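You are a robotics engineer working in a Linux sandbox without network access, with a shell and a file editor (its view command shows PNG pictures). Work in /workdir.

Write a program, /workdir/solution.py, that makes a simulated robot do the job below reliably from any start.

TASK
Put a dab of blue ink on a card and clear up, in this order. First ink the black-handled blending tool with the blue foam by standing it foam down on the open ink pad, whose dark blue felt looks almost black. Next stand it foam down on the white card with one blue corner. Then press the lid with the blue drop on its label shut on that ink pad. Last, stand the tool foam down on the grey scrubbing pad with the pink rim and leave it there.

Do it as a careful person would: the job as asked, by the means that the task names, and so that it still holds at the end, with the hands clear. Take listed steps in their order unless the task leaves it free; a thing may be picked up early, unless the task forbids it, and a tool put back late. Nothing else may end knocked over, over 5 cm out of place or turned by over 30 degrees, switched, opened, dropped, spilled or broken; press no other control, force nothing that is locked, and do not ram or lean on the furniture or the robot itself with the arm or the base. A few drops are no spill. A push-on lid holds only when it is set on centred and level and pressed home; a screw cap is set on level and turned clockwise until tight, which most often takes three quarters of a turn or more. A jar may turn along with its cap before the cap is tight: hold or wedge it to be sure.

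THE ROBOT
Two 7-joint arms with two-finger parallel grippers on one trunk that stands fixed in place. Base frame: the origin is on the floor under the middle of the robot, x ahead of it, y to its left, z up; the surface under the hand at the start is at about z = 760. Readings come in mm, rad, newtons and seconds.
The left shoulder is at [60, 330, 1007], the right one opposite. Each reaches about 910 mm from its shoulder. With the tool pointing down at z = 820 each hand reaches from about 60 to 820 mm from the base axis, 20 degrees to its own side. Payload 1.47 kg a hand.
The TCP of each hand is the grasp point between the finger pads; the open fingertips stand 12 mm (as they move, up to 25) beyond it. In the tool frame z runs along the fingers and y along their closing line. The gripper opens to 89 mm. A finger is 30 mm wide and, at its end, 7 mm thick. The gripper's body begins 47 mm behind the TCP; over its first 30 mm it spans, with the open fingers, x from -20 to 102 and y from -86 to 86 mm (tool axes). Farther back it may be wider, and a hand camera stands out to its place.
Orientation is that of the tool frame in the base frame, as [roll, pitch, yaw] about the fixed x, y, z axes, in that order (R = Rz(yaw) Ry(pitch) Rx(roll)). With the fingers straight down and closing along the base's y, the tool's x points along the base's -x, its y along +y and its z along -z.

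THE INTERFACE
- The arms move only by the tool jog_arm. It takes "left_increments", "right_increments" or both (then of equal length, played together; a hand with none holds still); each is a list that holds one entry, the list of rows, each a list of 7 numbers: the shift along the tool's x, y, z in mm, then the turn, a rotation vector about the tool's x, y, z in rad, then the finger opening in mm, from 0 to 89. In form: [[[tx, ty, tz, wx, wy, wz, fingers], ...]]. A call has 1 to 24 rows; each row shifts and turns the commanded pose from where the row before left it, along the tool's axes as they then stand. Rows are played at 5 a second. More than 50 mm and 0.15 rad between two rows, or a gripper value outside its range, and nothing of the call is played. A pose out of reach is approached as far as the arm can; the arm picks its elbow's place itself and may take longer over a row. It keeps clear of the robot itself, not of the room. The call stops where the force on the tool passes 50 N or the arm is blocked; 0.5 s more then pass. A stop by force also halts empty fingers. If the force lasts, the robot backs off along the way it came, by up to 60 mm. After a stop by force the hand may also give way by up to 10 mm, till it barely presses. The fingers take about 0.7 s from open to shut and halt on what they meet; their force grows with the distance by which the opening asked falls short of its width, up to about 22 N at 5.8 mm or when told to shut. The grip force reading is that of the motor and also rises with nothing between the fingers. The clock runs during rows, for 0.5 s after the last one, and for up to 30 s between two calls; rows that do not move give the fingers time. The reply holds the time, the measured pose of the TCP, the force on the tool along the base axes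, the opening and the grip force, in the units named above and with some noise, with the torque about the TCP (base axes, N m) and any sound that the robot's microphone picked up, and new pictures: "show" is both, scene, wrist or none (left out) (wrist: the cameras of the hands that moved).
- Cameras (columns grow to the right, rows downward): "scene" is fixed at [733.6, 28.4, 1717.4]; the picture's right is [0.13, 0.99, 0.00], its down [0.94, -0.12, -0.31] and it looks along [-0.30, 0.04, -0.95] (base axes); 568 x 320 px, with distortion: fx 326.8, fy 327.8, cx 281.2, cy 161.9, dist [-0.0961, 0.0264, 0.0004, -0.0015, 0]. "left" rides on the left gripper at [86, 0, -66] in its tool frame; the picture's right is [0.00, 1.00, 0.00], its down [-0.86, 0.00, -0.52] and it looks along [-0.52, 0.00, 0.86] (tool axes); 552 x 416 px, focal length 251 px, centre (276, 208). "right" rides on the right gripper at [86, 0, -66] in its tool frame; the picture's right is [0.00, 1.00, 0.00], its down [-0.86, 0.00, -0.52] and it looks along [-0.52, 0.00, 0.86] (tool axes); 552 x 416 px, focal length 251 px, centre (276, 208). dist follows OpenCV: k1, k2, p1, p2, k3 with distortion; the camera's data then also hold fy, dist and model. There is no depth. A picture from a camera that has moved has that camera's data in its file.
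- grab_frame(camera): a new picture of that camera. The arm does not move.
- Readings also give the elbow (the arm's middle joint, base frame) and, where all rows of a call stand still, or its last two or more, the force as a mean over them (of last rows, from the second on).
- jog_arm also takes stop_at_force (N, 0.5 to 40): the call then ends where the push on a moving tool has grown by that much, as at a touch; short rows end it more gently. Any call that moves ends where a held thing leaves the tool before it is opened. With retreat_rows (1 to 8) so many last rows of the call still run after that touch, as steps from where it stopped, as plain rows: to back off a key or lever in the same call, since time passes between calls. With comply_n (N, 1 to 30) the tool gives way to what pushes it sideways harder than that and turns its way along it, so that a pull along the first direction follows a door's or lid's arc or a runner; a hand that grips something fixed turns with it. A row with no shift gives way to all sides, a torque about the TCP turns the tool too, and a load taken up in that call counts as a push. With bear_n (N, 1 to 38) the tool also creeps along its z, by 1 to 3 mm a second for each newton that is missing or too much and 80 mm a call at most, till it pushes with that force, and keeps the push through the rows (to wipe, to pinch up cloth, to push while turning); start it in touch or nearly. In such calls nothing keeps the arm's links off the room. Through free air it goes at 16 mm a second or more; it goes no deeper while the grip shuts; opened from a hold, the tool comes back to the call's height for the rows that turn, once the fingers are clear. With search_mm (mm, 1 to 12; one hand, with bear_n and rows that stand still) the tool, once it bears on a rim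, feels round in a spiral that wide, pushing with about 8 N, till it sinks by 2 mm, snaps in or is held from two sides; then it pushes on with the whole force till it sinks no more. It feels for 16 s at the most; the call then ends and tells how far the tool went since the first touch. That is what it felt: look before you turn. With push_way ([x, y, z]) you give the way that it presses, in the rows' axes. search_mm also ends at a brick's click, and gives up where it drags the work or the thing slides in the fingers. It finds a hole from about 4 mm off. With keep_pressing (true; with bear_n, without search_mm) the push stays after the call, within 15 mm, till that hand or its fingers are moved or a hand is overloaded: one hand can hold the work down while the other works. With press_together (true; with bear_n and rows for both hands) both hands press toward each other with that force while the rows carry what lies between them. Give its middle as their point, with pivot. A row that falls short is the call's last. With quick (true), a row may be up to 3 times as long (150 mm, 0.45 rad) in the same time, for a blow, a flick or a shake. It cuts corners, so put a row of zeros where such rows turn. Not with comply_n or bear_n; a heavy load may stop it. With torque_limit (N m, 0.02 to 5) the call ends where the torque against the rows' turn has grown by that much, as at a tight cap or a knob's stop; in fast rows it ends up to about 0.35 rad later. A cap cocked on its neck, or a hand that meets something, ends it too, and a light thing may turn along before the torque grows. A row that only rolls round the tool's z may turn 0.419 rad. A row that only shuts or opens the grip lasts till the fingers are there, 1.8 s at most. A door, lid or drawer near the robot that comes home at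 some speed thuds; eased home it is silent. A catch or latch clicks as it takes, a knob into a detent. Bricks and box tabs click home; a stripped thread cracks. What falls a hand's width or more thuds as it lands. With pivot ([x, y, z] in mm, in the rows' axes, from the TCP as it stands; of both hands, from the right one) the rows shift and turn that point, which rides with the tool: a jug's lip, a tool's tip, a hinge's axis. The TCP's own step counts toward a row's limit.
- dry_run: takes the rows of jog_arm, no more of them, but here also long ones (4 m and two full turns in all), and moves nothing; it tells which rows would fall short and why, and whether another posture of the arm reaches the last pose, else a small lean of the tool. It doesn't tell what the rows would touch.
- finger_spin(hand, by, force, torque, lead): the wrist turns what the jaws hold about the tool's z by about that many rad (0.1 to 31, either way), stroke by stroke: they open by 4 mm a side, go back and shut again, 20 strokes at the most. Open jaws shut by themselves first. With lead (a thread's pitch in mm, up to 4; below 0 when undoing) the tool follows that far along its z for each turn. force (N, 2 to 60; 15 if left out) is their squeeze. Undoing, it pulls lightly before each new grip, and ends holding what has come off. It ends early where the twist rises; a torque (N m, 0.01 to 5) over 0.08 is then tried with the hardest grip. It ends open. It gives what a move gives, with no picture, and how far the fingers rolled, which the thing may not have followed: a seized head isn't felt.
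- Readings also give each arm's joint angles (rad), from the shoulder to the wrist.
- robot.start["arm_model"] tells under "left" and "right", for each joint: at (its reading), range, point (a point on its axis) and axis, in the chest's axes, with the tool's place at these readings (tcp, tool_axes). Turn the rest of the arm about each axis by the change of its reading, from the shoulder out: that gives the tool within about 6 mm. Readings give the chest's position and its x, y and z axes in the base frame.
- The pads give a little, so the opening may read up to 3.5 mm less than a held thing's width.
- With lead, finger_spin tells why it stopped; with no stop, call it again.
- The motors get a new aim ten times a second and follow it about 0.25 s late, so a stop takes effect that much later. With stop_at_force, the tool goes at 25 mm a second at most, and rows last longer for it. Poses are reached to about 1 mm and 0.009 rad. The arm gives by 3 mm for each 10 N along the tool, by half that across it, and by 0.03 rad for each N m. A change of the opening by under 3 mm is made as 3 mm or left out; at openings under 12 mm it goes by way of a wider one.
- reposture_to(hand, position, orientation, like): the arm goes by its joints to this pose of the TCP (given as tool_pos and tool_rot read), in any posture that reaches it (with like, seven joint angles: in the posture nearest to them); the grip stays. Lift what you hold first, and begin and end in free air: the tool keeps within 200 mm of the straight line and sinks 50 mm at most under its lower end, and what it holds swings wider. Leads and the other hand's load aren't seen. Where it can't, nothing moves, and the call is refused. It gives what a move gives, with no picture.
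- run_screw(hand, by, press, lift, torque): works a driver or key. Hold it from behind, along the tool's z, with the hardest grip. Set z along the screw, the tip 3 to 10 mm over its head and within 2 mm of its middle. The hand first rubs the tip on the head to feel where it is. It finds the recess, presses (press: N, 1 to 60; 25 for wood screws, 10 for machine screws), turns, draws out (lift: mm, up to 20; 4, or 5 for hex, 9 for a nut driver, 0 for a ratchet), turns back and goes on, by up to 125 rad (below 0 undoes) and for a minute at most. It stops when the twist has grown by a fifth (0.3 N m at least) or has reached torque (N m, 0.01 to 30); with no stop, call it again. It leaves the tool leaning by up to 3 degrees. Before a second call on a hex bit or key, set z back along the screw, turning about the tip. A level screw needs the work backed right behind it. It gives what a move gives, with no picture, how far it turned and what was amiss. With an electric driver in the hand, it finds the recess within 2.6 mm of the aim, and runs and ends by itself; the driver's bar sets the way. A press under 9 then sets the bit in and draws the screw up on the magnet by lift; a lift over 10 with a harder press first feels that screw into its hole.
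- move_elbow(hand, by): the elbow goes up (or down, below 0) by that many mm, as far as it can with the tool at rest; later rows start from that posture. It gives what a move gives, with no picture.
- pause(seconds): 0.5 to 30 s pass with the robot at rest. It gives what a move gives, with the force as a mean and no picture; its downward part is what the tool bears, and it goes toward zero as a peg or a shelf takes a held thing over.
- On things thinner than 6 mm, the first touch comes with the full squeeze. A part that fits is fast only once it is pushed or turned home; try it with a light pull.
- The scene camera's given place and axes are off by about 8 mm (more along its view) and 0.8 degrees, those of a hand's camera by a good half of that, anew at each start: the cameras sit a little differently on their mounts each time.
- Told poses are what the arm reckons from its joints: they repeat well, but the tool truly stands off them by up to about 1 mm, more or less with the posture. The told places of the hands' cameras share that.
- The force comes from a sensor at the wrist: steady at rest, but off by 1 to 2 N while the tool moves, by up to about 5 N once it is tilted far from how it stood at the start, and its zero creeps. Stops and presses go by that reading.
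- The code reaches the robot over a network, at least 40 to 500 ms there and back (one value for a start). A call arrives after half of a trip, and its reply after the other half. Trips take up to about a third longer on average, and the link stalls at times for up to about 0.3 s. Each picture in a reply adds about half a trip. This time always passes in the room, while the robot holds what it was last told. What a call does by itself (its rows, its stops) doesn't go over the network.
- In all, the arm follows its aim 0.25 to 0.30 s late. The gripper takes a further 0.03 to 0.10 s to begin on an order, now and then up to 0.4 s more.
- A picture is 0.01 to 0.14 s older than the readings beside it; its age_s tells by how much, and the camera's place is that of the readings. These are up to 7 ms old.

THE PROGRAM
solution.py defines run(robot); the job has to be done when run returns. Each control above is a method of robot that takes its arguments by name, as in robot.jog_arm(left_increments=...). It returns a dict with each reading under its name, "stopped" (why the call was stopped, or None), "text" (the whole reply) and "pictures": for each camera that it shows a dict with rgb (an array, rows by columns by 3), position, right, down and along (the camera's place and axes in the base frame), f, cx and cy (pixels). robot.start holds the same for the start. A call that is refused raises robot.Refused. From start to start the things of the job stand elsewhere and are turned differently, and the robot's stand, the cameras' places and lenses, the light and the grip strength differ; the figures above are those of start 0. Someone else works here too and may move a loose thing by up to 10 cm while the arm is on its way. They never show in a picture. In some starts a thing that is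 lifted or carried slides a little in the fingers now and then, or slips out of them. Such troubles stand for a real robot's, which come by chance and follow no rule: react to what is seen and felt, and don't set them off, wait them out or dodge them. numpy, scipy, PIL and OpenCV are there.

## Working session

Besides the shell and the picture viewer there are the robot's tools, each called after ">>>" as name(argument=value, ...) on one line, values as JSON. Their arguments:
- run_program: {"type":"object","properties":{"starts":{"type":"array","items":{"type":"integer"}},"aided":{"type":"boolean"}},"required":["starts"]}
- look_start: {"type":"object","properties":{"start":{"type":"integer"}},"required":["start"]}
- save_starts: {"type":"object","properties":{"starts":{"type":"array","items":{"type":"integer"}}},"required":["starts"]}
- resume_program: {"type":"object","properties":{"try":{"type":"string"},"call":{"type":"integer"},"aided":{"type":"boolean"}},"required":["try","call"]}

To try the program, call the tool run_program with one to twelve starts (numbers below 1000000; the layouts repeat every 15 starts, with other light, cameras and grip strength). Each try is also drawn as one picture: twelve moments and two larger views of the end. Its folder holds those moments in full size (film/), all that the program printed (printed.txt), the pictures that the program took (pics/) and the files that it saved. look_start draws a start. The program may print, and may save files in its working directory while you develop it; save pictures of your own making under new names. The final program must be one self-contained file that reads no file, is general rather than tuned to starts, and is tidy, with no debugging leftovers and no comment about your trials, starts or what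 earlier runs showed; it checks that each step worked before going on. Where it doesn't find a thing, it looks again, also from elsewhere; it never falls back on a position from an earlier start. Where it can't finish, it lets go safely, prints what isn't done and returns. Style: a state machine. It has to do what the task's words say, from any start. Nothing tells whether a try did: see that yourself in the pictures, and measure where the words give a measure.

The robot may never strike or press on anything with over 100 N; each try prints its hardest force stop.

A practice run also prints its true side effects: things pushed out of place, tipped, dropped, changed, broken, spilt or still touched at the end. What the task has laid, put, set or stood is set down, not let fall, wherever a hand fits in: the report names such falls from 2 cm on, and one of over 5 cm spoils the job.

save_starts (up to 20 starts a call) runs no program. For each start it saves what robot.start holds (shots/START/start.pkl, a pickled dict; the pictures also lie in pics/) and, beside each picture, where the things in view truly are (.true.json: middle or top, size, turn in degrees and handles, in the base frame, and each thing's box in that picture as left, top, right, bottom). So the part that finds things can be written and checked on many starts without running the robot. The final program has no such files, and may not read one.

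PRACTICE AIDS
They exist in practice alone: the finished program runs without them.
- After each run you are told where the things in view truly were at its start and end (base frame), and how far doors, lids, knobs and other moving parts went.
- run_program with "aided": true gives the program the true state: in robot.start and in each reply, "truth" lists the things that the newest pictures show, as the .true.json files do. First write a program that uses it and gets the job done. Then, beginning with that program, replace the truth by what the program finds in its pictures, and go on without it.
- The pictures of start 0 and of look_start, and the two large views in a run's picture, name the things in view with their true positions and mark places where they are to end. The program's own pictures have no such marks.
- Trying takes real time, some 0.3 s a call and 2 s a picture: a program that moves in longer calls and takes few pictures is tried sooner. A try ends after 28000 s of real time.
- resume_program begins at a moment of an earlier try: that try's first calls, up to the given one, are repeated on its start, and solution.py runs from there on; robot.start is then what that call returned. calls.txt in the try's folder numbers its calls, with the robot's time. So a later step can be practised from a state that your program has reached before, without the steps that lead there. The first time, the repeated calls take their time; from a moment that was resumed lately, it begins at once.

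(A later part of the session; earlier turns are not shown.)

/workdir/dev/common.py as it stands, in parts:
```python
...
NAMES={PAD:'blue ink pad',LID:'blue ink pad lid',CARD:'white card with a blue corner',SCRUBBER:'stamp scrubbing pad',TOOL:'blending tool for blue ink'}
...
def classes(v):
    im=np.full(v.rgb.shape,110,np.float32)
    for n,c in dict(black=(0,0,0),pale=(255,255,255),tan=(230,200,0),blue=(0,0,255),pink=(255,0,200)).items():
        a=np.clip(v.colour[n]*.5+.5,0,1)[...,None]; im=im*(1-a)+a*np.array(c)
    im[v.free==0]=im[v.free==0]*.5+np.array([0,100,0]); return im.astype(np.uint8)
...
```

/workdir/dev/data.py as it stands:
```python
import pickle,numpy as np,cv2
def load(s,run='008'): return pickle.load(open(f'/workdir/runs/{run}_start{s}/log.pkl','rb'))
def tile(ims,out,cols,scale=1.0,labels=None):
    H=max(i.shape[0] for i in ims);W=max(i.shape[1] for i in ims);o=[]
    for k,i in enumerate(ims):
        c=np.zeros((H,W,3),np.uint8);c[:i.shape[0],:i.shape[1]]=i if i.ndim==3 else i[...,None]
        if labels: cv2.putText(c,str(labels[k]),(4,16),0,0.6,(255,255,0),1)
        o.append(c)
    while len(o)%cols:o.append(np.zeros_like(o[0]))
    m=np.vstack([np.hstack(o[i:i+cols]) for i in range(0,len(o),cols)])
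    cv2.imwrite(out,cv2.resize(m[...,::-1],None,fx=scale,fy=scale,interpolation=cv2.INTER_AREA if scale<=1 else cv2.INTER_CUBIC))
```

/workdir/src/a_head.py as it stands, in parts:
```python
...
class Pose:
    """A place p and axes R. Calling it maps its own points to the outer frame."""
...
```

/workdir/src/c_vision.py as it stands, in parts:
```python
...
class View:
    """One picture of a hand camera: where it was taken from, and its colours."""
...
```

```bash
        return tool.tilt < UPRIGHT and all(np.abs(foot[:2]) < room) and abs(foot[2] - target.height) < 7

    # ---- planning

    def arm_for(self, thing):
        """The arm that is nearer to a thing; for the tool, also to where it has to go."""
        places = [self.poses[t].p for t in (thing, self.todo[0] if thing is TOOL else PAD) if t in self.poses]
        if not places:
            return self.arm
        return min(self.arms, key=lambda arm: max(norm(p - arm.shoulder) for p in places) - 90 * (arm is self.arm))

    def touches(self, points, thing):
        if thing not in self.poses:
            return False
        gap = np.abs(self.poses[thing].inverse()(points) - thing.middle) - thing.size / 2
        return bool((gap.max(1) < (8 if thing is TOOL else 2)).any())

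    def cost(self, arm, pose, opening, beside):
        """How awkward a pose is for the arm, and how near it brings the hand to the things beside."""
        strain = arm.strain(pose)
        if not np.isfinite(strain):
            return strain
        fingers, body = (pose(points) for points in hand_points(opening))
        if body[:, 2].min() < self.desk + 21 or any(self.touches(body, thing) for thing in beside):
            return np.inf
        return strain + sum(20 if thing is TOOL else 4 for thing in beside if self.touches(fingers, thing))

    def spot_on(self, target):
        """Where the tool is to stand: in the middle, but on the card away from the lid's work."""
        pose = self.poses[target]
        if target is not CARD:
            return pose([0, 0, target.height])
        others = [self.poses[thing].p for thing in (PAD, LID) if thing in self.poses]
        spots = [pose([x, y, CARD.height]) for x in range(-36, 37, 6) for y in range(-24, 25, 6)]
        return min(spots, key=lambda s: norm(s - pose.p) + sum(3 * max(0, 150 - norm(s - p)) for p in others))

    def free_spot(self):
        """A bare place on the desk that both arms reach well."""
        middle = np.array([550, 0, self.desk])
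        view = self.look_at(middle, 400)
        grid = np.dstack(np.meshgrid(np.arange(400, 720, 4.0), np.arange(-220, 220, 4.0), self.desk))
        taken = np.max([view.colour[name] for name in ('black', 'pale', 'pink')], 0) > 0
        bare = cv2.medianBlur(sample(np.uint8(~taken) * view.free, view.project(grid)), 3)
        room = 4 * cv2.distanceTransform(bare, cv2.DIST_L2, 5)
        cost = norm(grid - middle, axis=2) + 0.5 * norm(grid - self.poses[TOOL].p, axis=2) - 8 * np.minimum(room, 75)
        return grid.reshape(-1, 3)[cost.argmin()]

    def tool_grasps(self):
        """The ways to take the tool as it stands or lies: (cost, pose of the hand, opening)."""
        tool = self.poses[TOOL]
        if tool.tilt < UPRIGHT:
            for yaw, lean in itertools.product(range(-120, 121, 15), (0, 12, 24, 36)):
                yield lean / 20, hand_at(tool(BULB), attitude(rad(yaw), rad(lean)), [0, 0, 3]), 64
            return
        foam_side = bearing(-tool.R[:, 2])
        for lean in (52, 46, 58):      # by the bulb, so aslant that the tool can be stood up
            corner = np.r_[tool(BULB)[:2], max(tool(BULB)[2] - 8, self.desk + 1.5)] + 1.5 * heading(foam_side)
            yield abs(lean - 52) / 6, hand_at(corner, attitude(foam_side, rad(lean)), finger_corner(18)), 40
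        for yaw, lean in itertools.product((foam_side, foam_side + np.pi), (0, 12, 24, 36)):      # by the drum
            yield 2 + lean / 20, hand_at(tool(DRUM), attitude(yaw, rad(lean)), [-lean / 8, 0, 16]), 52

    def plan_rest(self, arm, hand, held, spot, upright):
        """The best pose for the hand to set the tool down in: upright, or lying with the foam ahead."""
        tool = hand * held
        if upright:
            rests = [Pose(spot, turn(rad(spin) * UP) @ turn(-swing_to(tool.R[:, 2])) @ tool.R)
                     for spin in range(0, 360, 8)]
        else:
            turns = [turn((rad(yaw) - bearing(-tool.R[:, 2])) * UP) @ tool.R for yaw in range(-45, 46, 15)]
            rests = [hand_at(spot + 17 * UP, R, DRUM) for R in turns]
        poses = [rest * held.inverse() for rest in rests]
        costs = [self.cost(arm, pose, 30, (PAD, LID, SCRUBBER)) + 0.7 * angle_between(pose, hand) for pose in poses]
        return poses[np.argmin(costs)] if np.isfinite(min(costs)) else None

    def plan_tool(self):
        """Choose arm, grasp, opening and errand: straight to the target, or else by way of a free spot."""
        target = self.todo[0]
        options = [(cost + self.cost(arm, pose, opening, (PAD, LID, SCRUBBER)) + (arm is not self.arm),
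                    arm, pose, opening) for cost, pose, opening in self.tool_grasps() for arm in self.arms]
        options = sorted((option for option in options if np.isfinite(option[0])), key=lambda option: option[0])
        spot = None
        for target, upright in ((target, True), (None, True), (None, False)):
            if target is None and spot is None:
                spot = self.free_spot()
            for _, arm, pose, opening in options:
                place = self.spot_on(target) if target else spot
                if self.plan_rest(arm, pose, pose.inverse() * self.poses[TOOL], place, upright):
                    return arm, pose, opening, (target, spot, upright)
        raise Trouble('there is no way to take the tool')

    def seats(self, held):
        """The hand's poses with the lid on the pad, either way round."""
        return [self.poses[PAD] * level(SEAT_HEIGHT * UP, yaw) * held.inverse() for yaw in (0, np.pi)]

    def plan_seat(self, arm, held):
        """The cost of the better way to seat the lid, and the pose from which to measure for it."""
        options = []
        for seat, back in itertools.product(self.seats(held), (70, 50)):
            ahead = heading(swing_and_twist(seat.R)[1])
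            lookout = seat.shifted((CARRY_HEIGHT - SEAT_HEIGHT) * UP - back * ahead)
            cost = self.cost(arm, seat, OPEN, (TOOL,)) + self.cost(arm, lookout, 70, (TOOL,)) - back / 40
            if np.isfinite(cost) and not self.touches((lookout * held)(LID.body[0]), TOOL):
                options.append((cost, lookout))
        return min(options, key=lambda option: option[0], default=None)

    def plan_lid(self):
        lid = self.poses[LID]
        options = []
        for arm, yaw, lean, shift in itertools.product(self.arms, (0, np.pi), (15, 24, 33, 42, 50), (0, 15, 30)):
            grasp = lid * level([0, 0, 0], yaw) * hand_at([-shift, 0, 1.5], attitude(0, rad(lean)), finger_corner(69))
            cost = self.cost(arm, grasp, LID_OPENING, (TOOL, PAD, SCRUBBER)) + abs(lean - 20) / 12 + shift / 12
            seat = self.plan_seat(arm, grasp.inverse() * lid) if np.isfinite(cost) else None
            if seat:
                options.append((cost + seat[0], arm, grasp))
        if not options:
            raise Trouble('there is no way to take the lid to the ink pad')
        return min(options, key=lambda option: option[0])[1:]

    def plan_press(self):
        top = self.poses[LID](LID.height * UP)
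        options = []
        for arm, yaw, lean in itertools.product(self.arms, range(-120, 121, 20), (0, 15, 30)):
            pose = hand_at(top, attitude(rad(yaw), rad(lean)), finger_corner(0) * [bool(lean), 1, 1])
            options.append((self.cost(arm, pose, OPEN, (TOOL,)) + lean / 10 + 2 * (arm is not self.arm), arm, pose))
        cost, arm, pose = min(options, key=lambda option: option[0])
        if not np.isfinite(cost):
            raise Trouble('there is no way to press the lid')
        return arm, pose


def run(robot):
    Job(robot).run()
E
python - <<'E'
s=open('a_head.py').read(); s=s.replace("import itertools","import functools\nimport itertools"); open('a_head.py','w').write(s)
s=open('b_things.py').read()
s=s.replace("BULB =","FELT = np.array([76.0, 49.0])\nSEAT_HEIGHT = 6.4                      # of the lid's foot when it sits on the pad, not yet pressed\nLID_OPENING = 82\nDRUM = np.array([0.0, 0.0, 18.0])      # the middle of the tool's wooden part\nBULB =")
s=s.replace("LYING_TILT =","UPRIGHT = rad(15)                      # the most that a standing tool may seem to lean\nLYING_TILT =")
open('b_things.py','w').write(s)
s=open('c_vision.py').read()
s=s.replace("SLIDE = STEPS[[0, 1, 5]]\n","""SLIDE = STEPS[[0, 1, 5]]
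FREE_DOUBT = np.array([20, 20, 20, 0.5, 0.5, 0.5])
FLAT_DOUBT = np.array([20, 20, 20, 1e-4, 1e-4, 0.5])


def tool_ways(pose):
    \"\"\"The five ways in which the tool can be seen to move.\"\"\"
    return np.vstack([STEPS[:3], np.c_[np.zeros((2, 3)), 0.12 * pose.R[:, :2].T]])
""")
s=s.replace("x = minimize(lambda x: -self.score(pose.nudged(x @ ways, self.thing.middle)), x, method='Nelder-Mead',\n                         options","x = minimize(lambda x: 5 * x @ x - self.score(pose.nudged(x @ ways, self.thing.middle)), x,\n                         method='Nelder-Mead', options")
s=s.replace("""    found = []
    for patch in patches(view, thing, desk, 8 if thing is TOOL else 4):
        matcher = Matcher(thing, [view], patch)
        pose = matcher.refine(max(guesses(thing, patch, desk), key=matcher.score), SLIDE)
        familiar = last is not None and norm(pose.p - last.p) < 180
""","""    floor = np.clip(last.p[2], desk, desk + PAD.height) if last and last.tilt < UPRIGHT else desk
    found = []
    for patch in patches(view, thing, floor, 8 if thing is TOOL else 4):
        matcher = Matcher(thing, [view], patch)
        pose = matcher.refine(max(guesses(thing, patch, floor), key=matcher.score), SLIDE)
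        familiar = last is not None and norm(pose.p - last.p) < 200
""")
s=s.replace("def patches(view, thing, desk, count):","def patches(view, thing, floor, count):").replace("z = desk + thing.key_height","z = floor + thing.key_height").replace("def guesses(thing, patch, desk):","def guesses(thing, patch, floor):").replace("foot = np.r_[patch[:2], desk]","foot = np.r_[patch[:2], floor]").replace("* Pose([0, 0, -18])","* Pose(-DRUM)")
s+='''

def find_in_hand(view, thing, expected):
    """The pose of a held thing, which may have slid or swung between the fingers; or None."""
    matcher = Matcher(thing, [view], expected.p)
    hand, between = view.hand, expected.inverse()(view.hand([0, 0, 15]))
    slips = [np.r_[hand.R @ [x, 0, z], hand.R[:, 1] * swing]
             for x, z, swing in itertools.product((0, -7, 7), (0, -7, 7, 14), (0, -0.25, 0.25, -0.5, 0.5))]
    pose = max((expected.nudged(slip, between) for slip in slips),
               key=lambda pose: matcher.score(pose) - 20 * norm(pose.p - expected.p))
    if thing is LID:
        ways = np.array([np.r_[5 * hand.R[:, 0], 0, 0, 0], np.r_[5 * hand.R[:, 2], 0, 0, 0],
                         np.r_[0, 0, 0, 0.12 * hand.R[:, 1]]])
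        return trace(view, LID, expected, FREE_DOUBT) or trace(view, LID, matcher.refine(pose, ways), FREE_DOUBT)
    pose = matcher.refine(pose, tool_ways(pose))
    return pose if matcher.accepts(pose, 0.3) else None
'''
open('c_vision.py','w').write(s)
E
cat > ../dev/hook.py <<'E'


# ==== development hook ====
import pickle, time, os, traceback
NAMES={PAD:'blue ink pad',LID:'blue ink pad lid',CARD:'white card with a blue corner',SCRUBBER:'stamp scrubbing pad',TOOL:'blending tool for blue ink'}
LOG=[]; TRUTH={}; EV=[]
def ev(*a):
    EV.append(' '.join(str(np.round(x,1).tolist()) if isinstance(x,(np.ndarray,float,np.floating,list,tuple)) else str(x) for x in a))
def true_pose(th):
    T=TRUTH
    if NAMES[th] not in T or (th is TOOL and 'blue foam pad' not in T): return None
    t=T[NAMES[th]]
    if th is CARD:
        c=np.array(t['own_corners']); return level([*c.mean(0)[:2],760],bearing(c[3]-c[0]+c[2]-c[1]))
    if th is TOOL:
        f=np.array(T['blue foam pad']['centre']); a=np.array(t['centre'])-f; a/=norm(a)
        return Pose(f-3*a,turn(swing_to(a)))
    return level([*t['centre'][:2],t['centre'][2]-th.height/2],rad(t['yaw']))
def cmp(tag,th,pose):
    tp=true_pose(th)
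    if pose is None: return ev('  ',tag,th.name,'NONE')
    if tp is None: return ev('  ',tag,th.name,pose.p,'tilt',np.degrees(pose.tilt))
    a=np.degrees(np.arccos(min(1,pose.R[:,2]@tp.R[:,2])) if th is TOOL else wrap(2*(pose.yaw-tp.yaw))/2)
    ev('  ',tag,th.name,pose.p,'tilt',np.degrees(pose.tilt),'err',pose.p-tp.p,a,'truetilt',TRUTH[NAMES[th]].get('tilt'))
class Spy:
    def __init__(s,r): s.r=r; s.start=r.start; s.Refused=r.Refused; s.n=0; s.t=0
    def __getattr__(s,k):
        def f(**kw):
            r=getattr(s.r,k)(**kw); s.n+=1; s.t=r.get('time',s.t)
            for t in r.get('truth',[]): TRUTH[t['name']]=t
            heard=[l for l in r['text'].split('\n') if 'heard' in l]
            if r.get('stopped') or heard:
                h='left' if 'left_increments' in kw else 'right'
                ev('   call',s.n,k,'STOP',str(r.get('stopped'))[:150],heard and heard[0][:80],np.array(r.get(h+'_tool_pos',0)),'F',np.array(r.get(h+'_force',0)),'T',np.array(r.get(h+'_wrist_torque',0))*1000,'open',r.get(h+'_opening'))
            if k=='grab_frame':
                a=[a for a in JOB.arms if a.name==kw['camera']][0]; pic=dict(r['pictures'][a.name]); pic['rgb']=cv2.imencode('.png',np.asarray(pic['rgb']))[1]
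                LOG.append(dict(pic=pic,hand=a.name,lens=(a.lens.p,a.lens.R),opening=a.reading('opening'),truth=dict(TRUTH),state=STATE[0],call=s.n,load=a.load and a.load.name,held=a.load and (a.held.p,a.held.R),poses={t.name:(p.p,p.R) for t,p in JOB.poses.items()}))
            return r
        return f
STATE=['']
def wrapm(cls,name,after=None,before=None):
    f=getattr(cls,name)
    @functools.wraps(f)
    def g(self,*a,**k):
        if before: before(self,*a,**k)
        r=f(self,*a,**k)
        if after: after(self,r,*a,**k)
        return r
    setattr(cls,name,g)
for n in 'survey inspect_tool take_tool place_tool inspect_lid take_lid seat_lid press_lid recover finish'.split():
    def b(self,n=n): STATE[0]=n; ev(n,self.arm.name[0],'call',self.robot.n,'t',float(self.robot.t),'pic',len(LOG))
    wrapm(Job,n,before=b)
def deg(R): s,t=swing_and_twist(R); return np.degrees([t,norm(s)])
wrapm(Job,'survey',lambda s,r:[ev('   mount',s.arm.mount[:3],np.degrees(s.arm.mount[3:]).round(2).tolist().__str__(),s.desk)]+[cmp('survey',t,p) for t,p in s.poses.items()])
wrapm(Job,'find_tool',lambda s,r:cmp('two views',TOOL,s.poses[TOOL]))
wrapm(Job,'find_lid',lambda s,r:cmp('traced',LID,r))
wrapm(Job,'follow',lambda s,r,v,t:cmp('follow',t,s.poses[t] if r else None))
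wrapm(Job,'grasp',lambda s,r,t,g,*a:ev('   gripped',s.arm.name,s.arm.reading('opening'),'yaw,lean',deg(g.R),'off',s.arm.pose.p-g.p),lambda s,t,*a:cmp('before grasp',t,s.poses[t]))
wrapm(Job,'release',None,lambda s:s.arm.load and ev('   release at',(s.arm.pose*s.arm.held).p,'tilt',np.degrees((s.arm.pose*s.arm.held).tilt),'yaw,lean',deg(s.arm.pose.R),'F',np.array(s.arm.reading('force')),'rel pad',s.poses[PAD].inverse()((s.arm.pose*s.arm.held).p).round(2).tolist().__str__() if s.arm.load is LID else ''))
_fih=find_in_hand
def find_in_hand(view,thing,expected):
    r=_fih(view,thing,expected); cmp('in hand',thing,r)
    if r: ev('      slid',view.hand.R.T@(r.p-expected.p),np.degrees(Rotation.from_matrix(view.hand.R.T@r.R@expected.R.T@view.hand.R).as_rotvec()))
    return r
_print=print
def print(*a): _print(*a); ev('>>>',*a)
def run(robot):
    global JOB
    for t in robot.start.get('truth',[]): TRUTH[t['name']]=t
    JOB=Job(Spy(robot)); t=time.process_time()
    try: JOB.run()
    except Exception: print(traceback.format_exc())
    _print('calls',JOB.robot.n,'pics',len(LOG),'time',JOB.robot.t,'cpu',round(time.process_time()-t))
    open('events.txt','w').write('\n'.join(EV)+'\n')
    pickle.dump(dict(log=LOG,desk=JOB.desk,mount={a.name:a.mount for a in JOB.arms},hue={a.name:a.hue for a in JOB.arms}),open('log.pkl','wb'))
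E
cat > ../dev/build.sh <<'E'
#!/bin/bash
cd /workdir; cat src/a_head.py src/b_things.py src/c_vision.py src/d_arm.py src/e_job.py > solution.py
[ "$1" = dev ] && cat dev/hook.py >> solution.py
[ -n "$2" ] && cat dev/$2 >> solution.py
python -m py_compile solution.py && python -c "import solution" && wc -l solution.py; rm -rf __pycache__
E
chmod +x ../dev/build.sh; ../dev/build.sh dev; df -h /workdir | tail -1; du -sh /workdir/runs
```

```text
1263 solution.py
/dev/vda        252G  1.7G   80G   3% /
302M	/workdir/runs
```

>>> run_program(starts=[0], aided=true)

```text
start 0: the program ran to its end; ended at 564 s after 284 calls; force stops 0; side effects: none; picture: runs/009_start0/film.png
truly, at the start (base frame, mm): blending tool for blue ink middle [703.0, -56.0, 773.0], turned -84.0 degrees; blue ink pad middle [615.0, 142.0, 768.0], turned 81.0 degrees; white card with a blue corner middle [689.0, 27.0, 761.0], its own corners [[620.0, 81.0, 760.0], [619.0, -27.0, 760.0], [759.0, -28.0, 760.0], [759.0, 80.0, 760.0]], 100% lying open; stamp scrubbing pad middle [413.0, -134.0, 767.0], turned 8.0 degrees; blue foam pad middle [742.0, -51.0, 779.0], turned -84.0 degrees; ink roller middle [667.0, -420.0, 767.0], turned -90.0 degrees; blue ink pad lid middle [784.0, 201.0, 767.0], turned -64.0 degrees
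truly, at the end (base frame, mm): blending tool for blue ink middle [698.0, 18.0, 803.0], turned 53.0 degrees; blue ink pad middle [615.0, 142.0, 768.0], turned 81.0 degrees; white card with a blue corner middle [689.0, 27.0, 760.0], its own corners [[620.0, 81.0, 760.0], [619.0, -27.0, 760.0], [759.0, -28.0, 760.0], [759.0, 80.0, 760.0]], 100% lying open; stamp scrubbing pad middle [413.0, -134.0, 767.0], turned 8.0 degrees; embosser lever middle [668.0, -740.0, 875.0], turned to -0.0 degrees (shut 0.0, open 33.0); cream card middle [670.0, 515.0, 761.0], its own corners [[602.0, 571.0, 760.0], [598.0, 463.0, 760.0], [738.0, 459.0, 760.0], [742.0, 567.0, 760.0]], 100% lying open; craft heat tool middle [696.0, -535.0, 785.0], turned -90.0 degrees; stamping platform lid middle [678.0, 730.0, 773.0], turned to -0.5 degrees (shut 0.0, open 171.0); ink roller middle [667.0, -420.0, 767.0], turned -90.0 degrees; stamping platform middle [681.0, 730.0, 769.0], turned -90.0 degrees; seal embosser middle [687.0, -740.0, 803.0], turned -90.0 degrees; embosser die middle [710.0, -740.0, 783.0], slid to -0.0 (shut 0.0, open 8.0); heat tool switch middle [755.0, -536.0, 815.0], turned to -12.0 degrees (shut -12.0, open 12.0); rubber roller middle [735.0, -420.0, 776.0], turned to 1.8 degrees (shut 0.0, open 360.0)
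truly, parts that move: embosser lever turns from 0 (shut) to 33 (open) degrees: -0 at the start, -0 to -0 on the way, -0 at the end; heat tool switch turns from -12 (shut) to 12 (open) degrees: -12 at the start, -12 to -12 on the way, -12 at the end; rubber roller turns from 0 (shut) to 360 (open) degrees: 1.8 at the start, 1.8 to 1.8 on the way, 1.8 at the end; embosser die slides from 0 (shut) to 8 (open) mm: -0 at the start, -0 to -0 on the way, -0 at the end; stamping platform lid turns from 0 (shut) to 171 (open) degrees: -0.5 at the start, -0.5 to -0.5 on the way, -0.5 at the end
Done: stand the tool on the ink pad
inspect_tool: the blending tool is nowhere to be seen
inspect_tool: the blending tool is nowhere to be seen
inspect_tool: the blending tool is nowhere to be seen
inspect_tool: the blending tool is nowhere to be seen
inspect_tool: the blending tool is nowhere to be seen
inspect_tool: the blending tool is nowhere to be seen
inspect_tool: the blending tool is nowhere to be seen
inspect_tool: the blending tool is nowhere to be seen
Not done: stand the tool on the card
Not done: press the lid shut on the ink pad
Not done: leave the tool on the scrubbing pad
calls 284 pics 122 time 563.4 cpu 48
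```

```bash
cd /workdir; head -50 runs/009_start0/events.txt | cut -c1-250; cat >> dev/common.py <<'E'
def viewsN(run):
    D=pickle.load(open(f'/workdir/runs/{run}/log.pkl','rb')); out=[]
    class L(list):
        def __getitem__(s,i):
            l=D['log'][i]; pic=dict(l['pic']); pic['rgb']=cv2.imdecode(pic['rgb'],1); h=l['hand']
            v=View(pic,Pose(*l['lens']),l['opening'],D['mount'][h],D['hue'][h]); v.T=l['truth']; v.desk=D['desk']; v.l=l; v.name=l['state']
            v.poses={t:Pose(*l['poses'][t.name]) for t in NAMES if t.name in l['poses']}; v.held=l['held'] and Pose(*l['held']); return v
        def __len__(s): return len(D['log'])
    return L()
E
cat > dev/show.py <<'E'
from common import *
V=viewsN(sys.argv[1]); idx=eval(sys.argv[2]); mode=sys.argv[3] if len(sys.argv)>3 else 'r'; ims=[];lab=[]
for i in idx:
    v=V[i]
    if 'r' in mode: ims.append(v.rgb.astype(np.uint8)); lab.append(f'{i} {v.name}')
    if 'c' in mode: ims.append(classes(v)); lab.append(i)
tile(ims,'/workdir/dev/a.png',4 if len(ims)>6 else 3 if len(ims)>4 else 2,.8 if len(ims)>6 else 1,lab)
E
cd dev; python show.py 009_start0 'range(12,24)'
```

```text
survey r call 0 t 0.0 pic 0
   mount [0.1, -3.4, 1.6] [-0.36, -0.07, -0.04] 759.6
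   survey open ink pad [616.0, 141.4, 759.6] tilt 0.0 err [1.0, -0.6, -0.4] -0.4 truetilt 0
   survey card [690.0, 26.9, 759.6] tilt 0.0 err [0.8, 0.4, -0.4] 0.2 truetilt None
   survey lid [784.5, 201.6, 759.6] tilt 0.0 err [0.5, 0.6, -0.4] -0.7 truetilt 0
survey l call 15 t 38.9 pic 6
   mount [0.2, -1.1, 2.6] [-0.06, -0.05, -0.13] 761.2
   survey open ink pad [615.2, 141.0, 761.2] tilt 0.0 err [0.2, -1.0, 1.2] -1.1 truetilt 0
   survey card [689.1, 26.7, 761.2] tilt 0.0 err [-0.1, 0.2, 1.2] 0.1 truetilt None
   survey lid [783.6, 199.9, 761.2] tilt 0.0 err [-0.4, -1.1, 1.2] 0.3 truetilt 0
   survey scrubbing pad [413.6, -134.0, 761.2] tilt 0.0 err [0.6, 0.0, 1.2] 0.3 truetilt 0
inspect_tool r call 29 t 78.9 pic 12
   two views blending tool [745.8, -51.1, 778.0] tilt 99.1 err [0.8, -0.5, -1.5] 0.7 truetilt 99
take_tool l call 39 t 106.7 pic 16
   before grasp blending tool [746.2, -51.0, 778.0] tilt 99.1 err [1.2, -0.4, -1.5] 0.5 truetilt 99
   gripped left 17.7 yaw,lean [7.1, 52.0] off [0.5, 0.0, 1.0]
place_tool l call 44 t 117.3 pic 17
   in hand blending tool [614.3, 137.8, 790.6] tilt 0.4 err [0.4, -4.2, -2.4] 1.9 truetilt 1
      slid [-2.8, 0.5, 3.0] [-0.1, 0.1, 0.1]
   follow open ink pad [617.1, 143.9, 761.2] tilt 0.0 err [2.1, 1.9, 1.2] -1.7 truetilt 0
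   in hand blending tool [617.8, 144.6, 790.0] tilt 0.5 err [-1.1, -4.4, -2.0] 1.4 truetilt 1
      slid [-0.3, -0.2, 0.5] [0.1, -0.1, -0.1]
   follow open ink pad [617.0, 144.6, 761.2] tilt 0.0 err [2.0, 2.6, 1.2] -2.0 truetilt 0
   call 51 jog_arm STOP stopped in row 12 (left hand): the force on the tool changed by as much as was asked; the commanded pose now lies on the row's line, as far along as t [] [630.5, 171.0, 847.9] F [1.4, -2.2, 1.6] T [180.0, 90.0, -220.0] open 17
   release at [617.4, 144.3, 774.4] tilt 0.2 yaw,lean [63.0, 46.9] F [1.4, -2.2, 1.6] rel pad 
inspect_tool l call 53 t 134.4 pic 19
   two views blending tool [620.2, 150.1, 774.9] tilt 0.6 err [1.2, 0.1, -1.1] 0.6 truetilt 0
   follow open ink pad [616.6, 141.5, 761.2] tilt 0.0 err [1.6, -0.5, 1.2] -0.3 truetilt 0
>>> Done: stand the tool on the ink pad
take_tool l call 57 t 142.7 pic 21
   before grasp blending tool [620.0, 150.0, 774.9] tilt 0.6 err [1.0, -0.0, -1.1] 0.6 truetilt 0
   gripped left 17.3 yaw,lean [-15.0, 0.0] off [-0.4, -1.1, 0.1]
place_tool l call 62 t 152.8 pic 22
   in hand blending tool [693.5, 14.7, 785.6] tilt 2.1 err [-1.5, -0.3, -4.4] 3.0 truetilt 1
      slid [-4.1, 0.8, 3.7] [0.3, 1.9, -0.0]
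   follow card [690.7, 25.9, 761.2] tilt 0.0 err [1.4, -0.6, 1.2] 0.1 truetilt None
   in hand blending tool [698.4, 15.9, 789.6] tilt 0.4 err [0.5, -1.0, -4.4] 2.5 truetilt 2
      slid [0.5, -0.1, -0.4] [0.2, -0.1, -0.0]
   follow card [690.6, 27.4, 761.2] tilt 0.0 err [1.3, 0.9, 1.2] 0.5 truetilt None
   call 69 jog_arm STOP stopped in row 19 (left hand): the force on the tool changed by as much as was asked; the commanded pose now lies on the row's line, as far along as t [] [699.8, 19.7, 831.9] F [0.5, -0.1, 1.3] T [10.0, 40.0, 0.0] open 17.3
   release at [696.5, 14.9, 756.6] tilt 0.3 yaw,lean [57.3, 2.2] F [0.5, -0.1, 1.3] rel pad 
inspect_tool l call 71 t 170.5 pic 24
>>> inspect_tool: the blending tool is nowhere to be seen
recover l call 95 t 217.7 pic 36
inspect_tool l call 97 t 221.1 pic 36
>>> inspect_tool: the blending tool is nowhere to be seen
recover l call 121 t 265.6 pic 48
inspect_tool l call 123 t 268.7 pic 48
>>> inspect_tool: the blending tool is nowhere to be seen
recover l call 149 t 316.6 pic 61
```

View /workdir/dev/a.png

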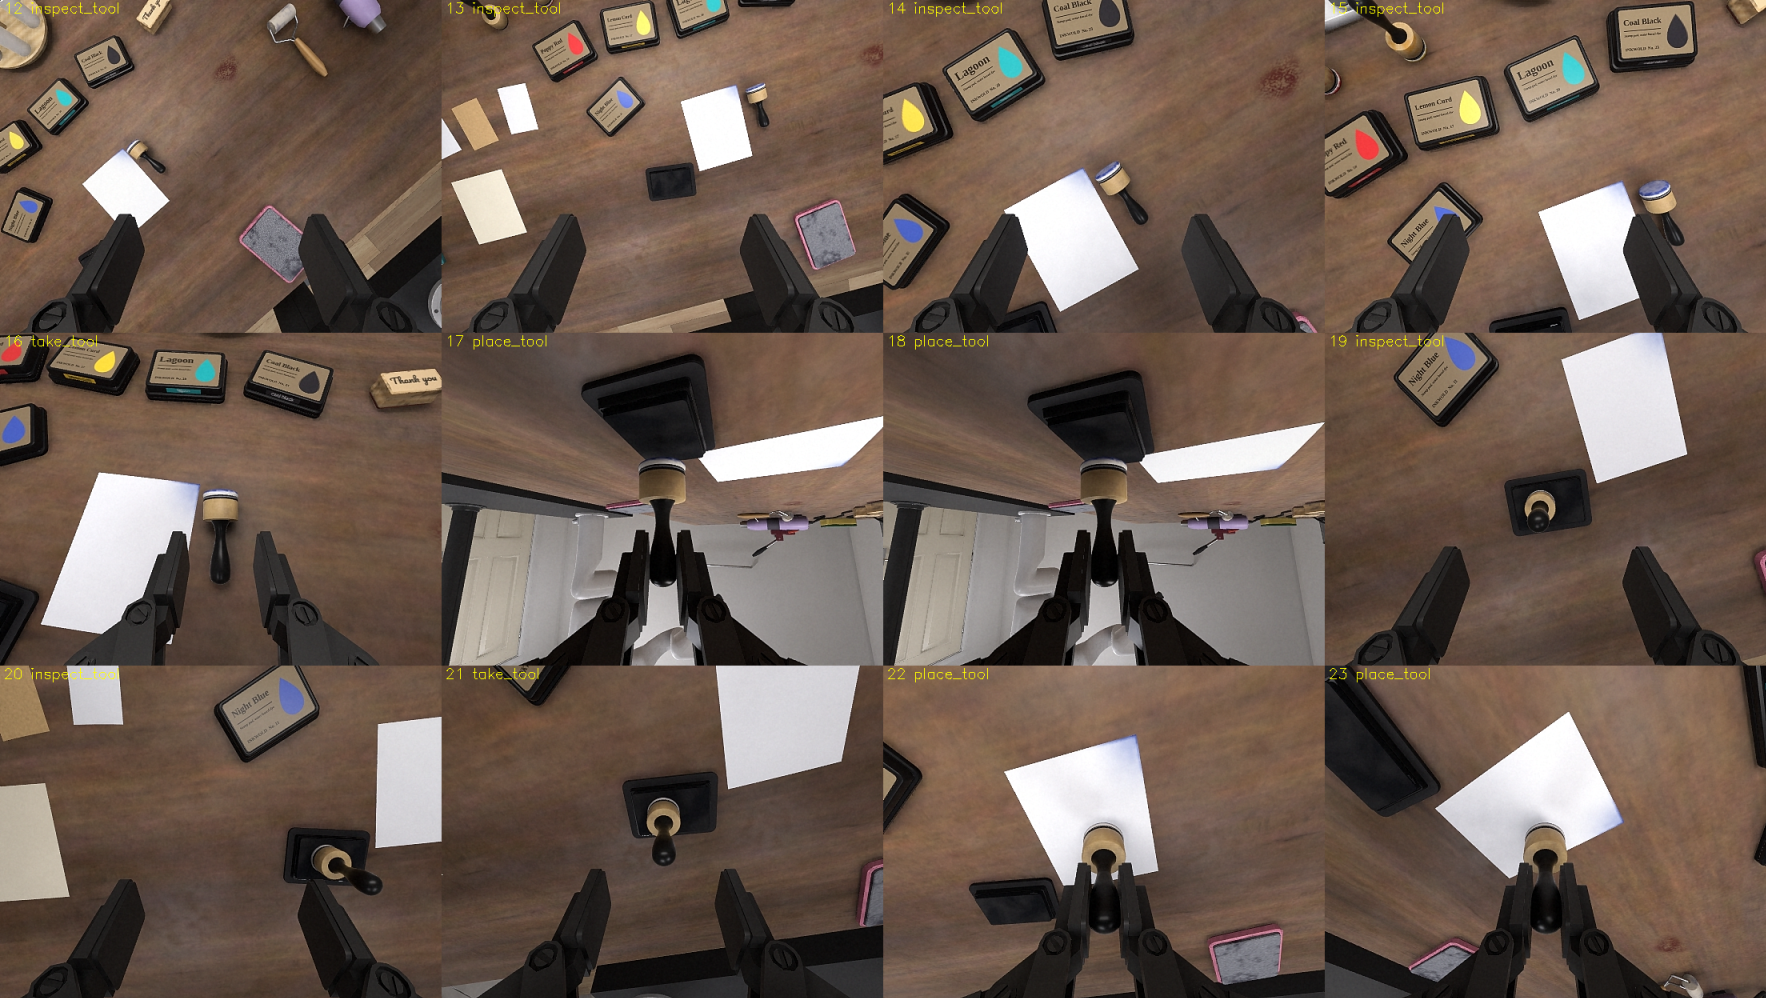

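```bash
cd /workdir && ls -la . src dev runs | head -100 && cat src/a_head.py src/b_things.py
```

```text
.:
total 92
drwxr-xr-x  8 agent agent  4096 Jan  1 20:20 .
drwxr-xr-x 22 root  root   4096 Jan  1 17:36 ..
drwxr-xr-x  2 agent agent  4096 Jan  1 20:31 dev
drwxr-xr-x  2 agent agent  4096 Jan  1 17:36 pics
drwxr-xr-x 21 agent agent  4096 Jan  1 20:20 runs
drwxr-xr-x 17 agent agent  4096 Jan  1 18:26 shots
-rw-r--r--  1 agent agent 59787 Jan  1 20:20 solution.py
drwxr-xr-x  2 agent agent  4096 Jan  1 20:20 src
drwxr-xr-x  3 agent agent  4096 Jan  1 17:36 start0

dev:
total 13732
drwxr-xr-x 2 agent agent    4096 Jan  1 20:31 .
drwxr-xr-x 8 agent agent    4096 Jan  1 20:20 ..
-rw-r--r-- 1 agent agent 2524524 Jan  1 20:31 a.png
-rw-r--r-- 1 agent agent 2313447 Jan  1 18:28 b.png
-rwxr-xr-x 1 agent agent     310 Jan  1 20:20 build.sh
-rw-r--r-- 1 agent agent    3148 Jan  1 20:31 common.py
-rw-r--r-- 1 agent agent     718 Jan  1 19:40 data.py
-rw-r--r-- 1 agent agent    4765 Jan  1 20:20 hook.py
-rw-r--r-- 1 agent agent    1984 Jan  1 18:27 lib0.py
-rw-r--r-- 1 agent agent 2276660 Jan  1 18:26 m0.png
-rw-r--r-- 1 agent agent 2044922 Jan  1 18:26 m1.png
-rw-r--r-- 1 agent agent     762 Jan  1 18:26 mont.py
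-rw-r--r-- 1 agent agent     205 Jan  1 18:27 mont2.py
-rw-r--r-- 1 agent agent    2128 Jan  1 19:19 mot0.py
-rw-r--r-- 1 agent agent    2341 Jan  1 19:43 mounts.pkl
-rw-r--r-- 1 agent agent    2341 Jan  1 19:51 mounts2.pkl
-rw-r--r-- 1 agent agent  993971 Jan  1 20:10 search.pkl
-rw-r--r-- 1 agent agent     800 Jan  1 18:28 sheet.py
-rw-r--r-- 1 agent agent     397 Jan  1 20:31 show.py
-rw-r--r-- 1 agent agent     660 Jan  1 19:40 t_cal.py
-rw-r--r-- 1 agent agent     192 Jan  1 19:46 v0.py
-rw-r--r-- 1 agent agent     834 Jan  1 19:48 v1.py
-rw-r--r-- 1 agent agent     651 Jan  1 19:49 v2.py
-rw-r--r-- 1 agent agent    2206 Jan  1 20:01 v3.py
-rw-r--r-- 1 agent agent    2798 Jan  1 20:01 v4.py
-rw-r--r-- 1 agent agent     191 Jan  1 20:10 v5.py
-rw-r--r-- 1 agent agent    1251 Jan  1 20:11 v6.py
-rw-r--r-- 1 agent agent    1186 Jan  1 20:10 v7.py
-rw-r--r-- 1 agent agent    1122 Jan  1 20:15 v8.py
-rw-r--r-- 1 agent agent     850 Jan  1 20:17 v9.py
-rw-r--r-- 1 agent agent    4344 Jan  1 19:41 vis1.py
-rw-r--r-- 1 agent agent 1854889 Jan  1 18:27 w0.png
-rw-r--r-- 1 agent agent 1923184 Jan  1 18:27 w1.png
-rw-r--r-- 1 agent agent     554 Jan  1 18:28 zoom.py

runs:
total 84
drwxr-xr-x 21 agent agent 4096 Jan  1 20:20 .
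drwxr-xr-x  8 agent agent 4096 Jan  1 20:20 ..
drwxr-xr-x  4 agent agent 4096 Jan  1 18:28 002_start0
drwxr-xr-x  4 agent agent 4096 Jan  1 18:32 003_start0
drwxr-xr-x  4 agent agent 4096 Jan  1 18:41 004_start0
drwxr-xr-x  4 agent agent 4096 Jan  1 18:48 005_start0
drwxr-xr-x  4 agent agent 4096 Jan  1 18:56 006_start0
drwxr-xr-x  3 agent agent 4096 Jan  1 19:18 007_start0
drwxr-xr-x  4 agent agent 4096 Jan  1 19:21 008_start1
drwxr-xr-x  4 agent agent 4096 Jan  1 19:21 008_start10
drwxr-xr-x  4 agent agent 4096 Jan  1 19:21 008_start11
drwxr-xr-x  4 agent agent 4096 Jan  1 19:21 008_start12
drwxr-xr-x  4 agent agent 4096 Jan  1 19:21 008_start2
drwxr-xr-x  4 agent agent 4096 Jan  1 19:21 008_start3
drwxr-xr-x  4 agent agent 4096 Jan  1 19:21 008_start4
drwxr-xr-x  4 agent agent 4096 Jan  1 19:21 008_start5
drwxr-xr-x  4 agent agent 4096 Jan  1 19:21 008_start6
drwxr-xr-x  4 agent agent 4096 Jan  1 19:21 008_start7
drwxr-xr-x  4 agent agent 4096 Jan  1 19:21 008_start8
drwxr-xr-x  4 agent agent 4096 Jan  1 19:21 008_start9
drwxr-xr-x  4 agent agent 4096 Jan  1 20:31 009_start0

src:
total 68
drwxr-xr-x 2 agent agent  4096 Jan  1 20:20 .
drwxr-xr-x 8 agent agent  4096 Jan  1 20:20 ..
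-rw-r--r-- 1 agent agent  2887 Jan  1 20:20 a_head.py
-rw-r--r-- 1 agent agent  2756 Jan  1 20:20 b_things.py
-rw-r--r-- 1 agent agent 18070 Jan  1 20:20 c_vision.py
-rw-r--r-- 1 agent agent  7653 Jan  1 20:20 d_arm.py
-rw-r--r-- 1 agent agent 23656 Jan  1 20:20 e_job.py
"""Dab blue ink on a card and clear up.

The blending tool is stood on the open ink pad, then on the card; the lid is
pressed shut on the pad; the tool is left standing on the scrubbing pad.
Everything is found with the hand cameras, and looked at again just before it
is touched. Units are mm, rad and N; places are in the base frame.
"""
import functools
import itertools

import cv2
import numpy as np
from scipy.ndimage import gaussian_filter1d
from scipy.optimize import least_squares, minimize
from scipy.spatial.transform import Rotation

UP = np.array([0.0, 0.0, 1.0])
rad = np.radians
norm = np.linalg.norm


class Trouble(Exception):
    """A step did not go as planned."""


# ------------------------------------------------------------------ geometry

def turn(vector):
    return Rotation.from_rotvec(vector).as_matrix()


def wrap(angle):
    return (angle + np.pi) % (2 * np.pi) - np.pi


def heading(yaw):
    return np.array([np.cos(yaw), np.sin(yaw), 0.0])


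def bearing(vector):
    return np.arctan2(vector[1], vector[0])


def swing_to(axis):
    """The rotation vector that takes the vertical to this axis."""
    cross = np.array([-axis[1], axis[0], 0.0])
    return cross * np.arctan2(norm(cross), axis[2]) / max(norm(cross), 1e-9)


class Pose:
    """A place p and axes R. Calling it maps its own points to the outer frame."""

    def __init__(self, p, R=np.eye(3)):
        self.p, self.R = np.array(p, float), R

    def __call__(self, points):
        return np.asarray(points, float) @ self.R.T + self.p

    def __mul__(self, other):
        return Pose(self(other.p), self.R @ other.R)

    def inverse(self):
        return Pose(-self.p @ self.R, self.R.T)

    def shifted(self, by):
        return Pose(self.p + by, self.R)

    def nudged(self, by, pivot):
        """Shifted by by[:3] and turned by by[3:] about its own point pivot."""
        R = turn(by[3:]) @ self.R
        return Pose(self(pivot) + by[:3] - R @ pivot, R)

    @property
    def yaw(self):
        return bearing(self.R[:, 0])

    @property
    def tilt(self):
        return norm(swing_to(self.R[:, 2]))


def level(p, yaw=0.0):
    return Pose(p, turn(yaw * UP))


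def outline(length, width, corner, z, x=0.0, y=0.0):
    """The points of a rectangle with rounded corners."""
    points = []
    for quarter, (sx, sy) in enumerate(((1, 1), (-1, 1), (-1, -1), (1, -1))):
        middle = [x + sx * (length / 2 - corner), y + sy * (width / 2 - corner), z]
        points += [middle + corner * heading(rad(90 * quarter + a)) for a in (0, 22.5, 45, 67.5, 90)]
    return np.array(points)


def slab(length, width, corner, low, high):
    return np.vstack([outline(length, width, corner, z) for z in (low, high)])


def lathe(*profile):
    """A convex body of revolution, from (height, radius) pairs."""
    return np.vstack([outline(2 * r, 2 * r, r, z) for z, r in profile])


# -------------------------------------------------------------------- things

class Thing:
    """What a thing looks like: convex parts (colour, points), from below upward.

    Its frame lies in the middle of its foot, with x along its length. A first
    part of a "not" colour is a margin around it. least is how well each colour
    has to agree with a picture. It is searched for as a patch of the key
    colour, key_size wide and key_height above the foot.
    """

    def __init__(self, name, size, parts, least, key, key_size, key_height):
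        self.name, self.size, self.parts, self.least = name, np.array(size, float), parts, least
        self.key, self.key_size, self.key_height = key, key_size, key_height
        self.height = size[2]
        self.middle = np.array([0, 0, self.height / 2])
        self.body = [points for colour, points in parts if not colour.startswith('not')]


PAD = Thing('open ink pad', (96, 69, 16), [
    ('not black', slab(110, 83, 10, 0, 5)),
    ('black', slab(96, 69, 6, 0, 5)),
    ('black', slab(78, 51, 3, 5, 16))], (0.4, 0.65), 'black', 60, 8)
LID = Thing('lid', (96, 69, 14), [
    ('black', np.vstack([slab(96, 69, 6, 0, 5), outline(91, 64, 6, 14)])),
    ('not black', outline(80, 53, 2, 14)),
    ('blue', np.vstack([outline(22, 26, 11, 14, 23, -6), [[23, 19, 14]]]))], (0.0, 0.5, 0.3), 'blue', 22, 14)
CARD = Thing('card', (140, 108, 1), [
    ('not pale', outline(156, 124, 8, 1)),
    ('pale', outline(140, 108, 0, 1))], (0.4, 0.8), 'pale', 100, 1)
SCRUBBER = Thing('scrubbing pad', (135, 95, 14), [
    ('pink', slab(135, 95, 9, 0, 13)),
    ('pale', outline(126, 86, 6, 14))], (0.3, 0.4), 'pale', 80, 14)
TOOL = Thing('blending tool', (33, 33, 79), [
    ('pale', lathe((0, 15.5), (5.5, 16))),
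    ('black', lathe((5.5, 15), (8.5, 15))),
    ('tan', lathe((8.5, 15.3), (27, 15.3))),
    ('black', lathe((27, 9), (32, 5.3))),
    ('black', lathe((32, 5.3), (42, 4.2))),
    ('black', lathe((42, 4.2), (52, 5.4))),
    ('black', lathe((52, 5.4), (61, 7.4), (69, 8.3), (75, 7.2), (79, 3)))], (-0.6, 0.1, 0.4), 'tan', 22, 24)

LABEL = np.array([80.0, 53.0])         # on the lid
FLANGE = np.array([96.0, 69.0])        # the ink pad's foot
FLANGE_HEIGHT = 4
FELT = np.array([76.0, 49.0])
SEAT_HEIGHT = 6.4                      # of the lid's foot when it sits on the pad, not yet pressed
LID_OPENING = 82
DRUM = np.array([0.0, 0.0, 18.0])      # the middle of the tool's wooden part
BULB = np.array([0.0, 0.0, 69.0])      # where the tool's handle is thickest
UPRIGHT = rad(15)                      # the most that a standing tool may seem to lean
LYING_TILT = rad(99)                   # it lies on its foam's edge and that bulb
LYING_HEIGHT = 19                      # of the middle of its foam
```

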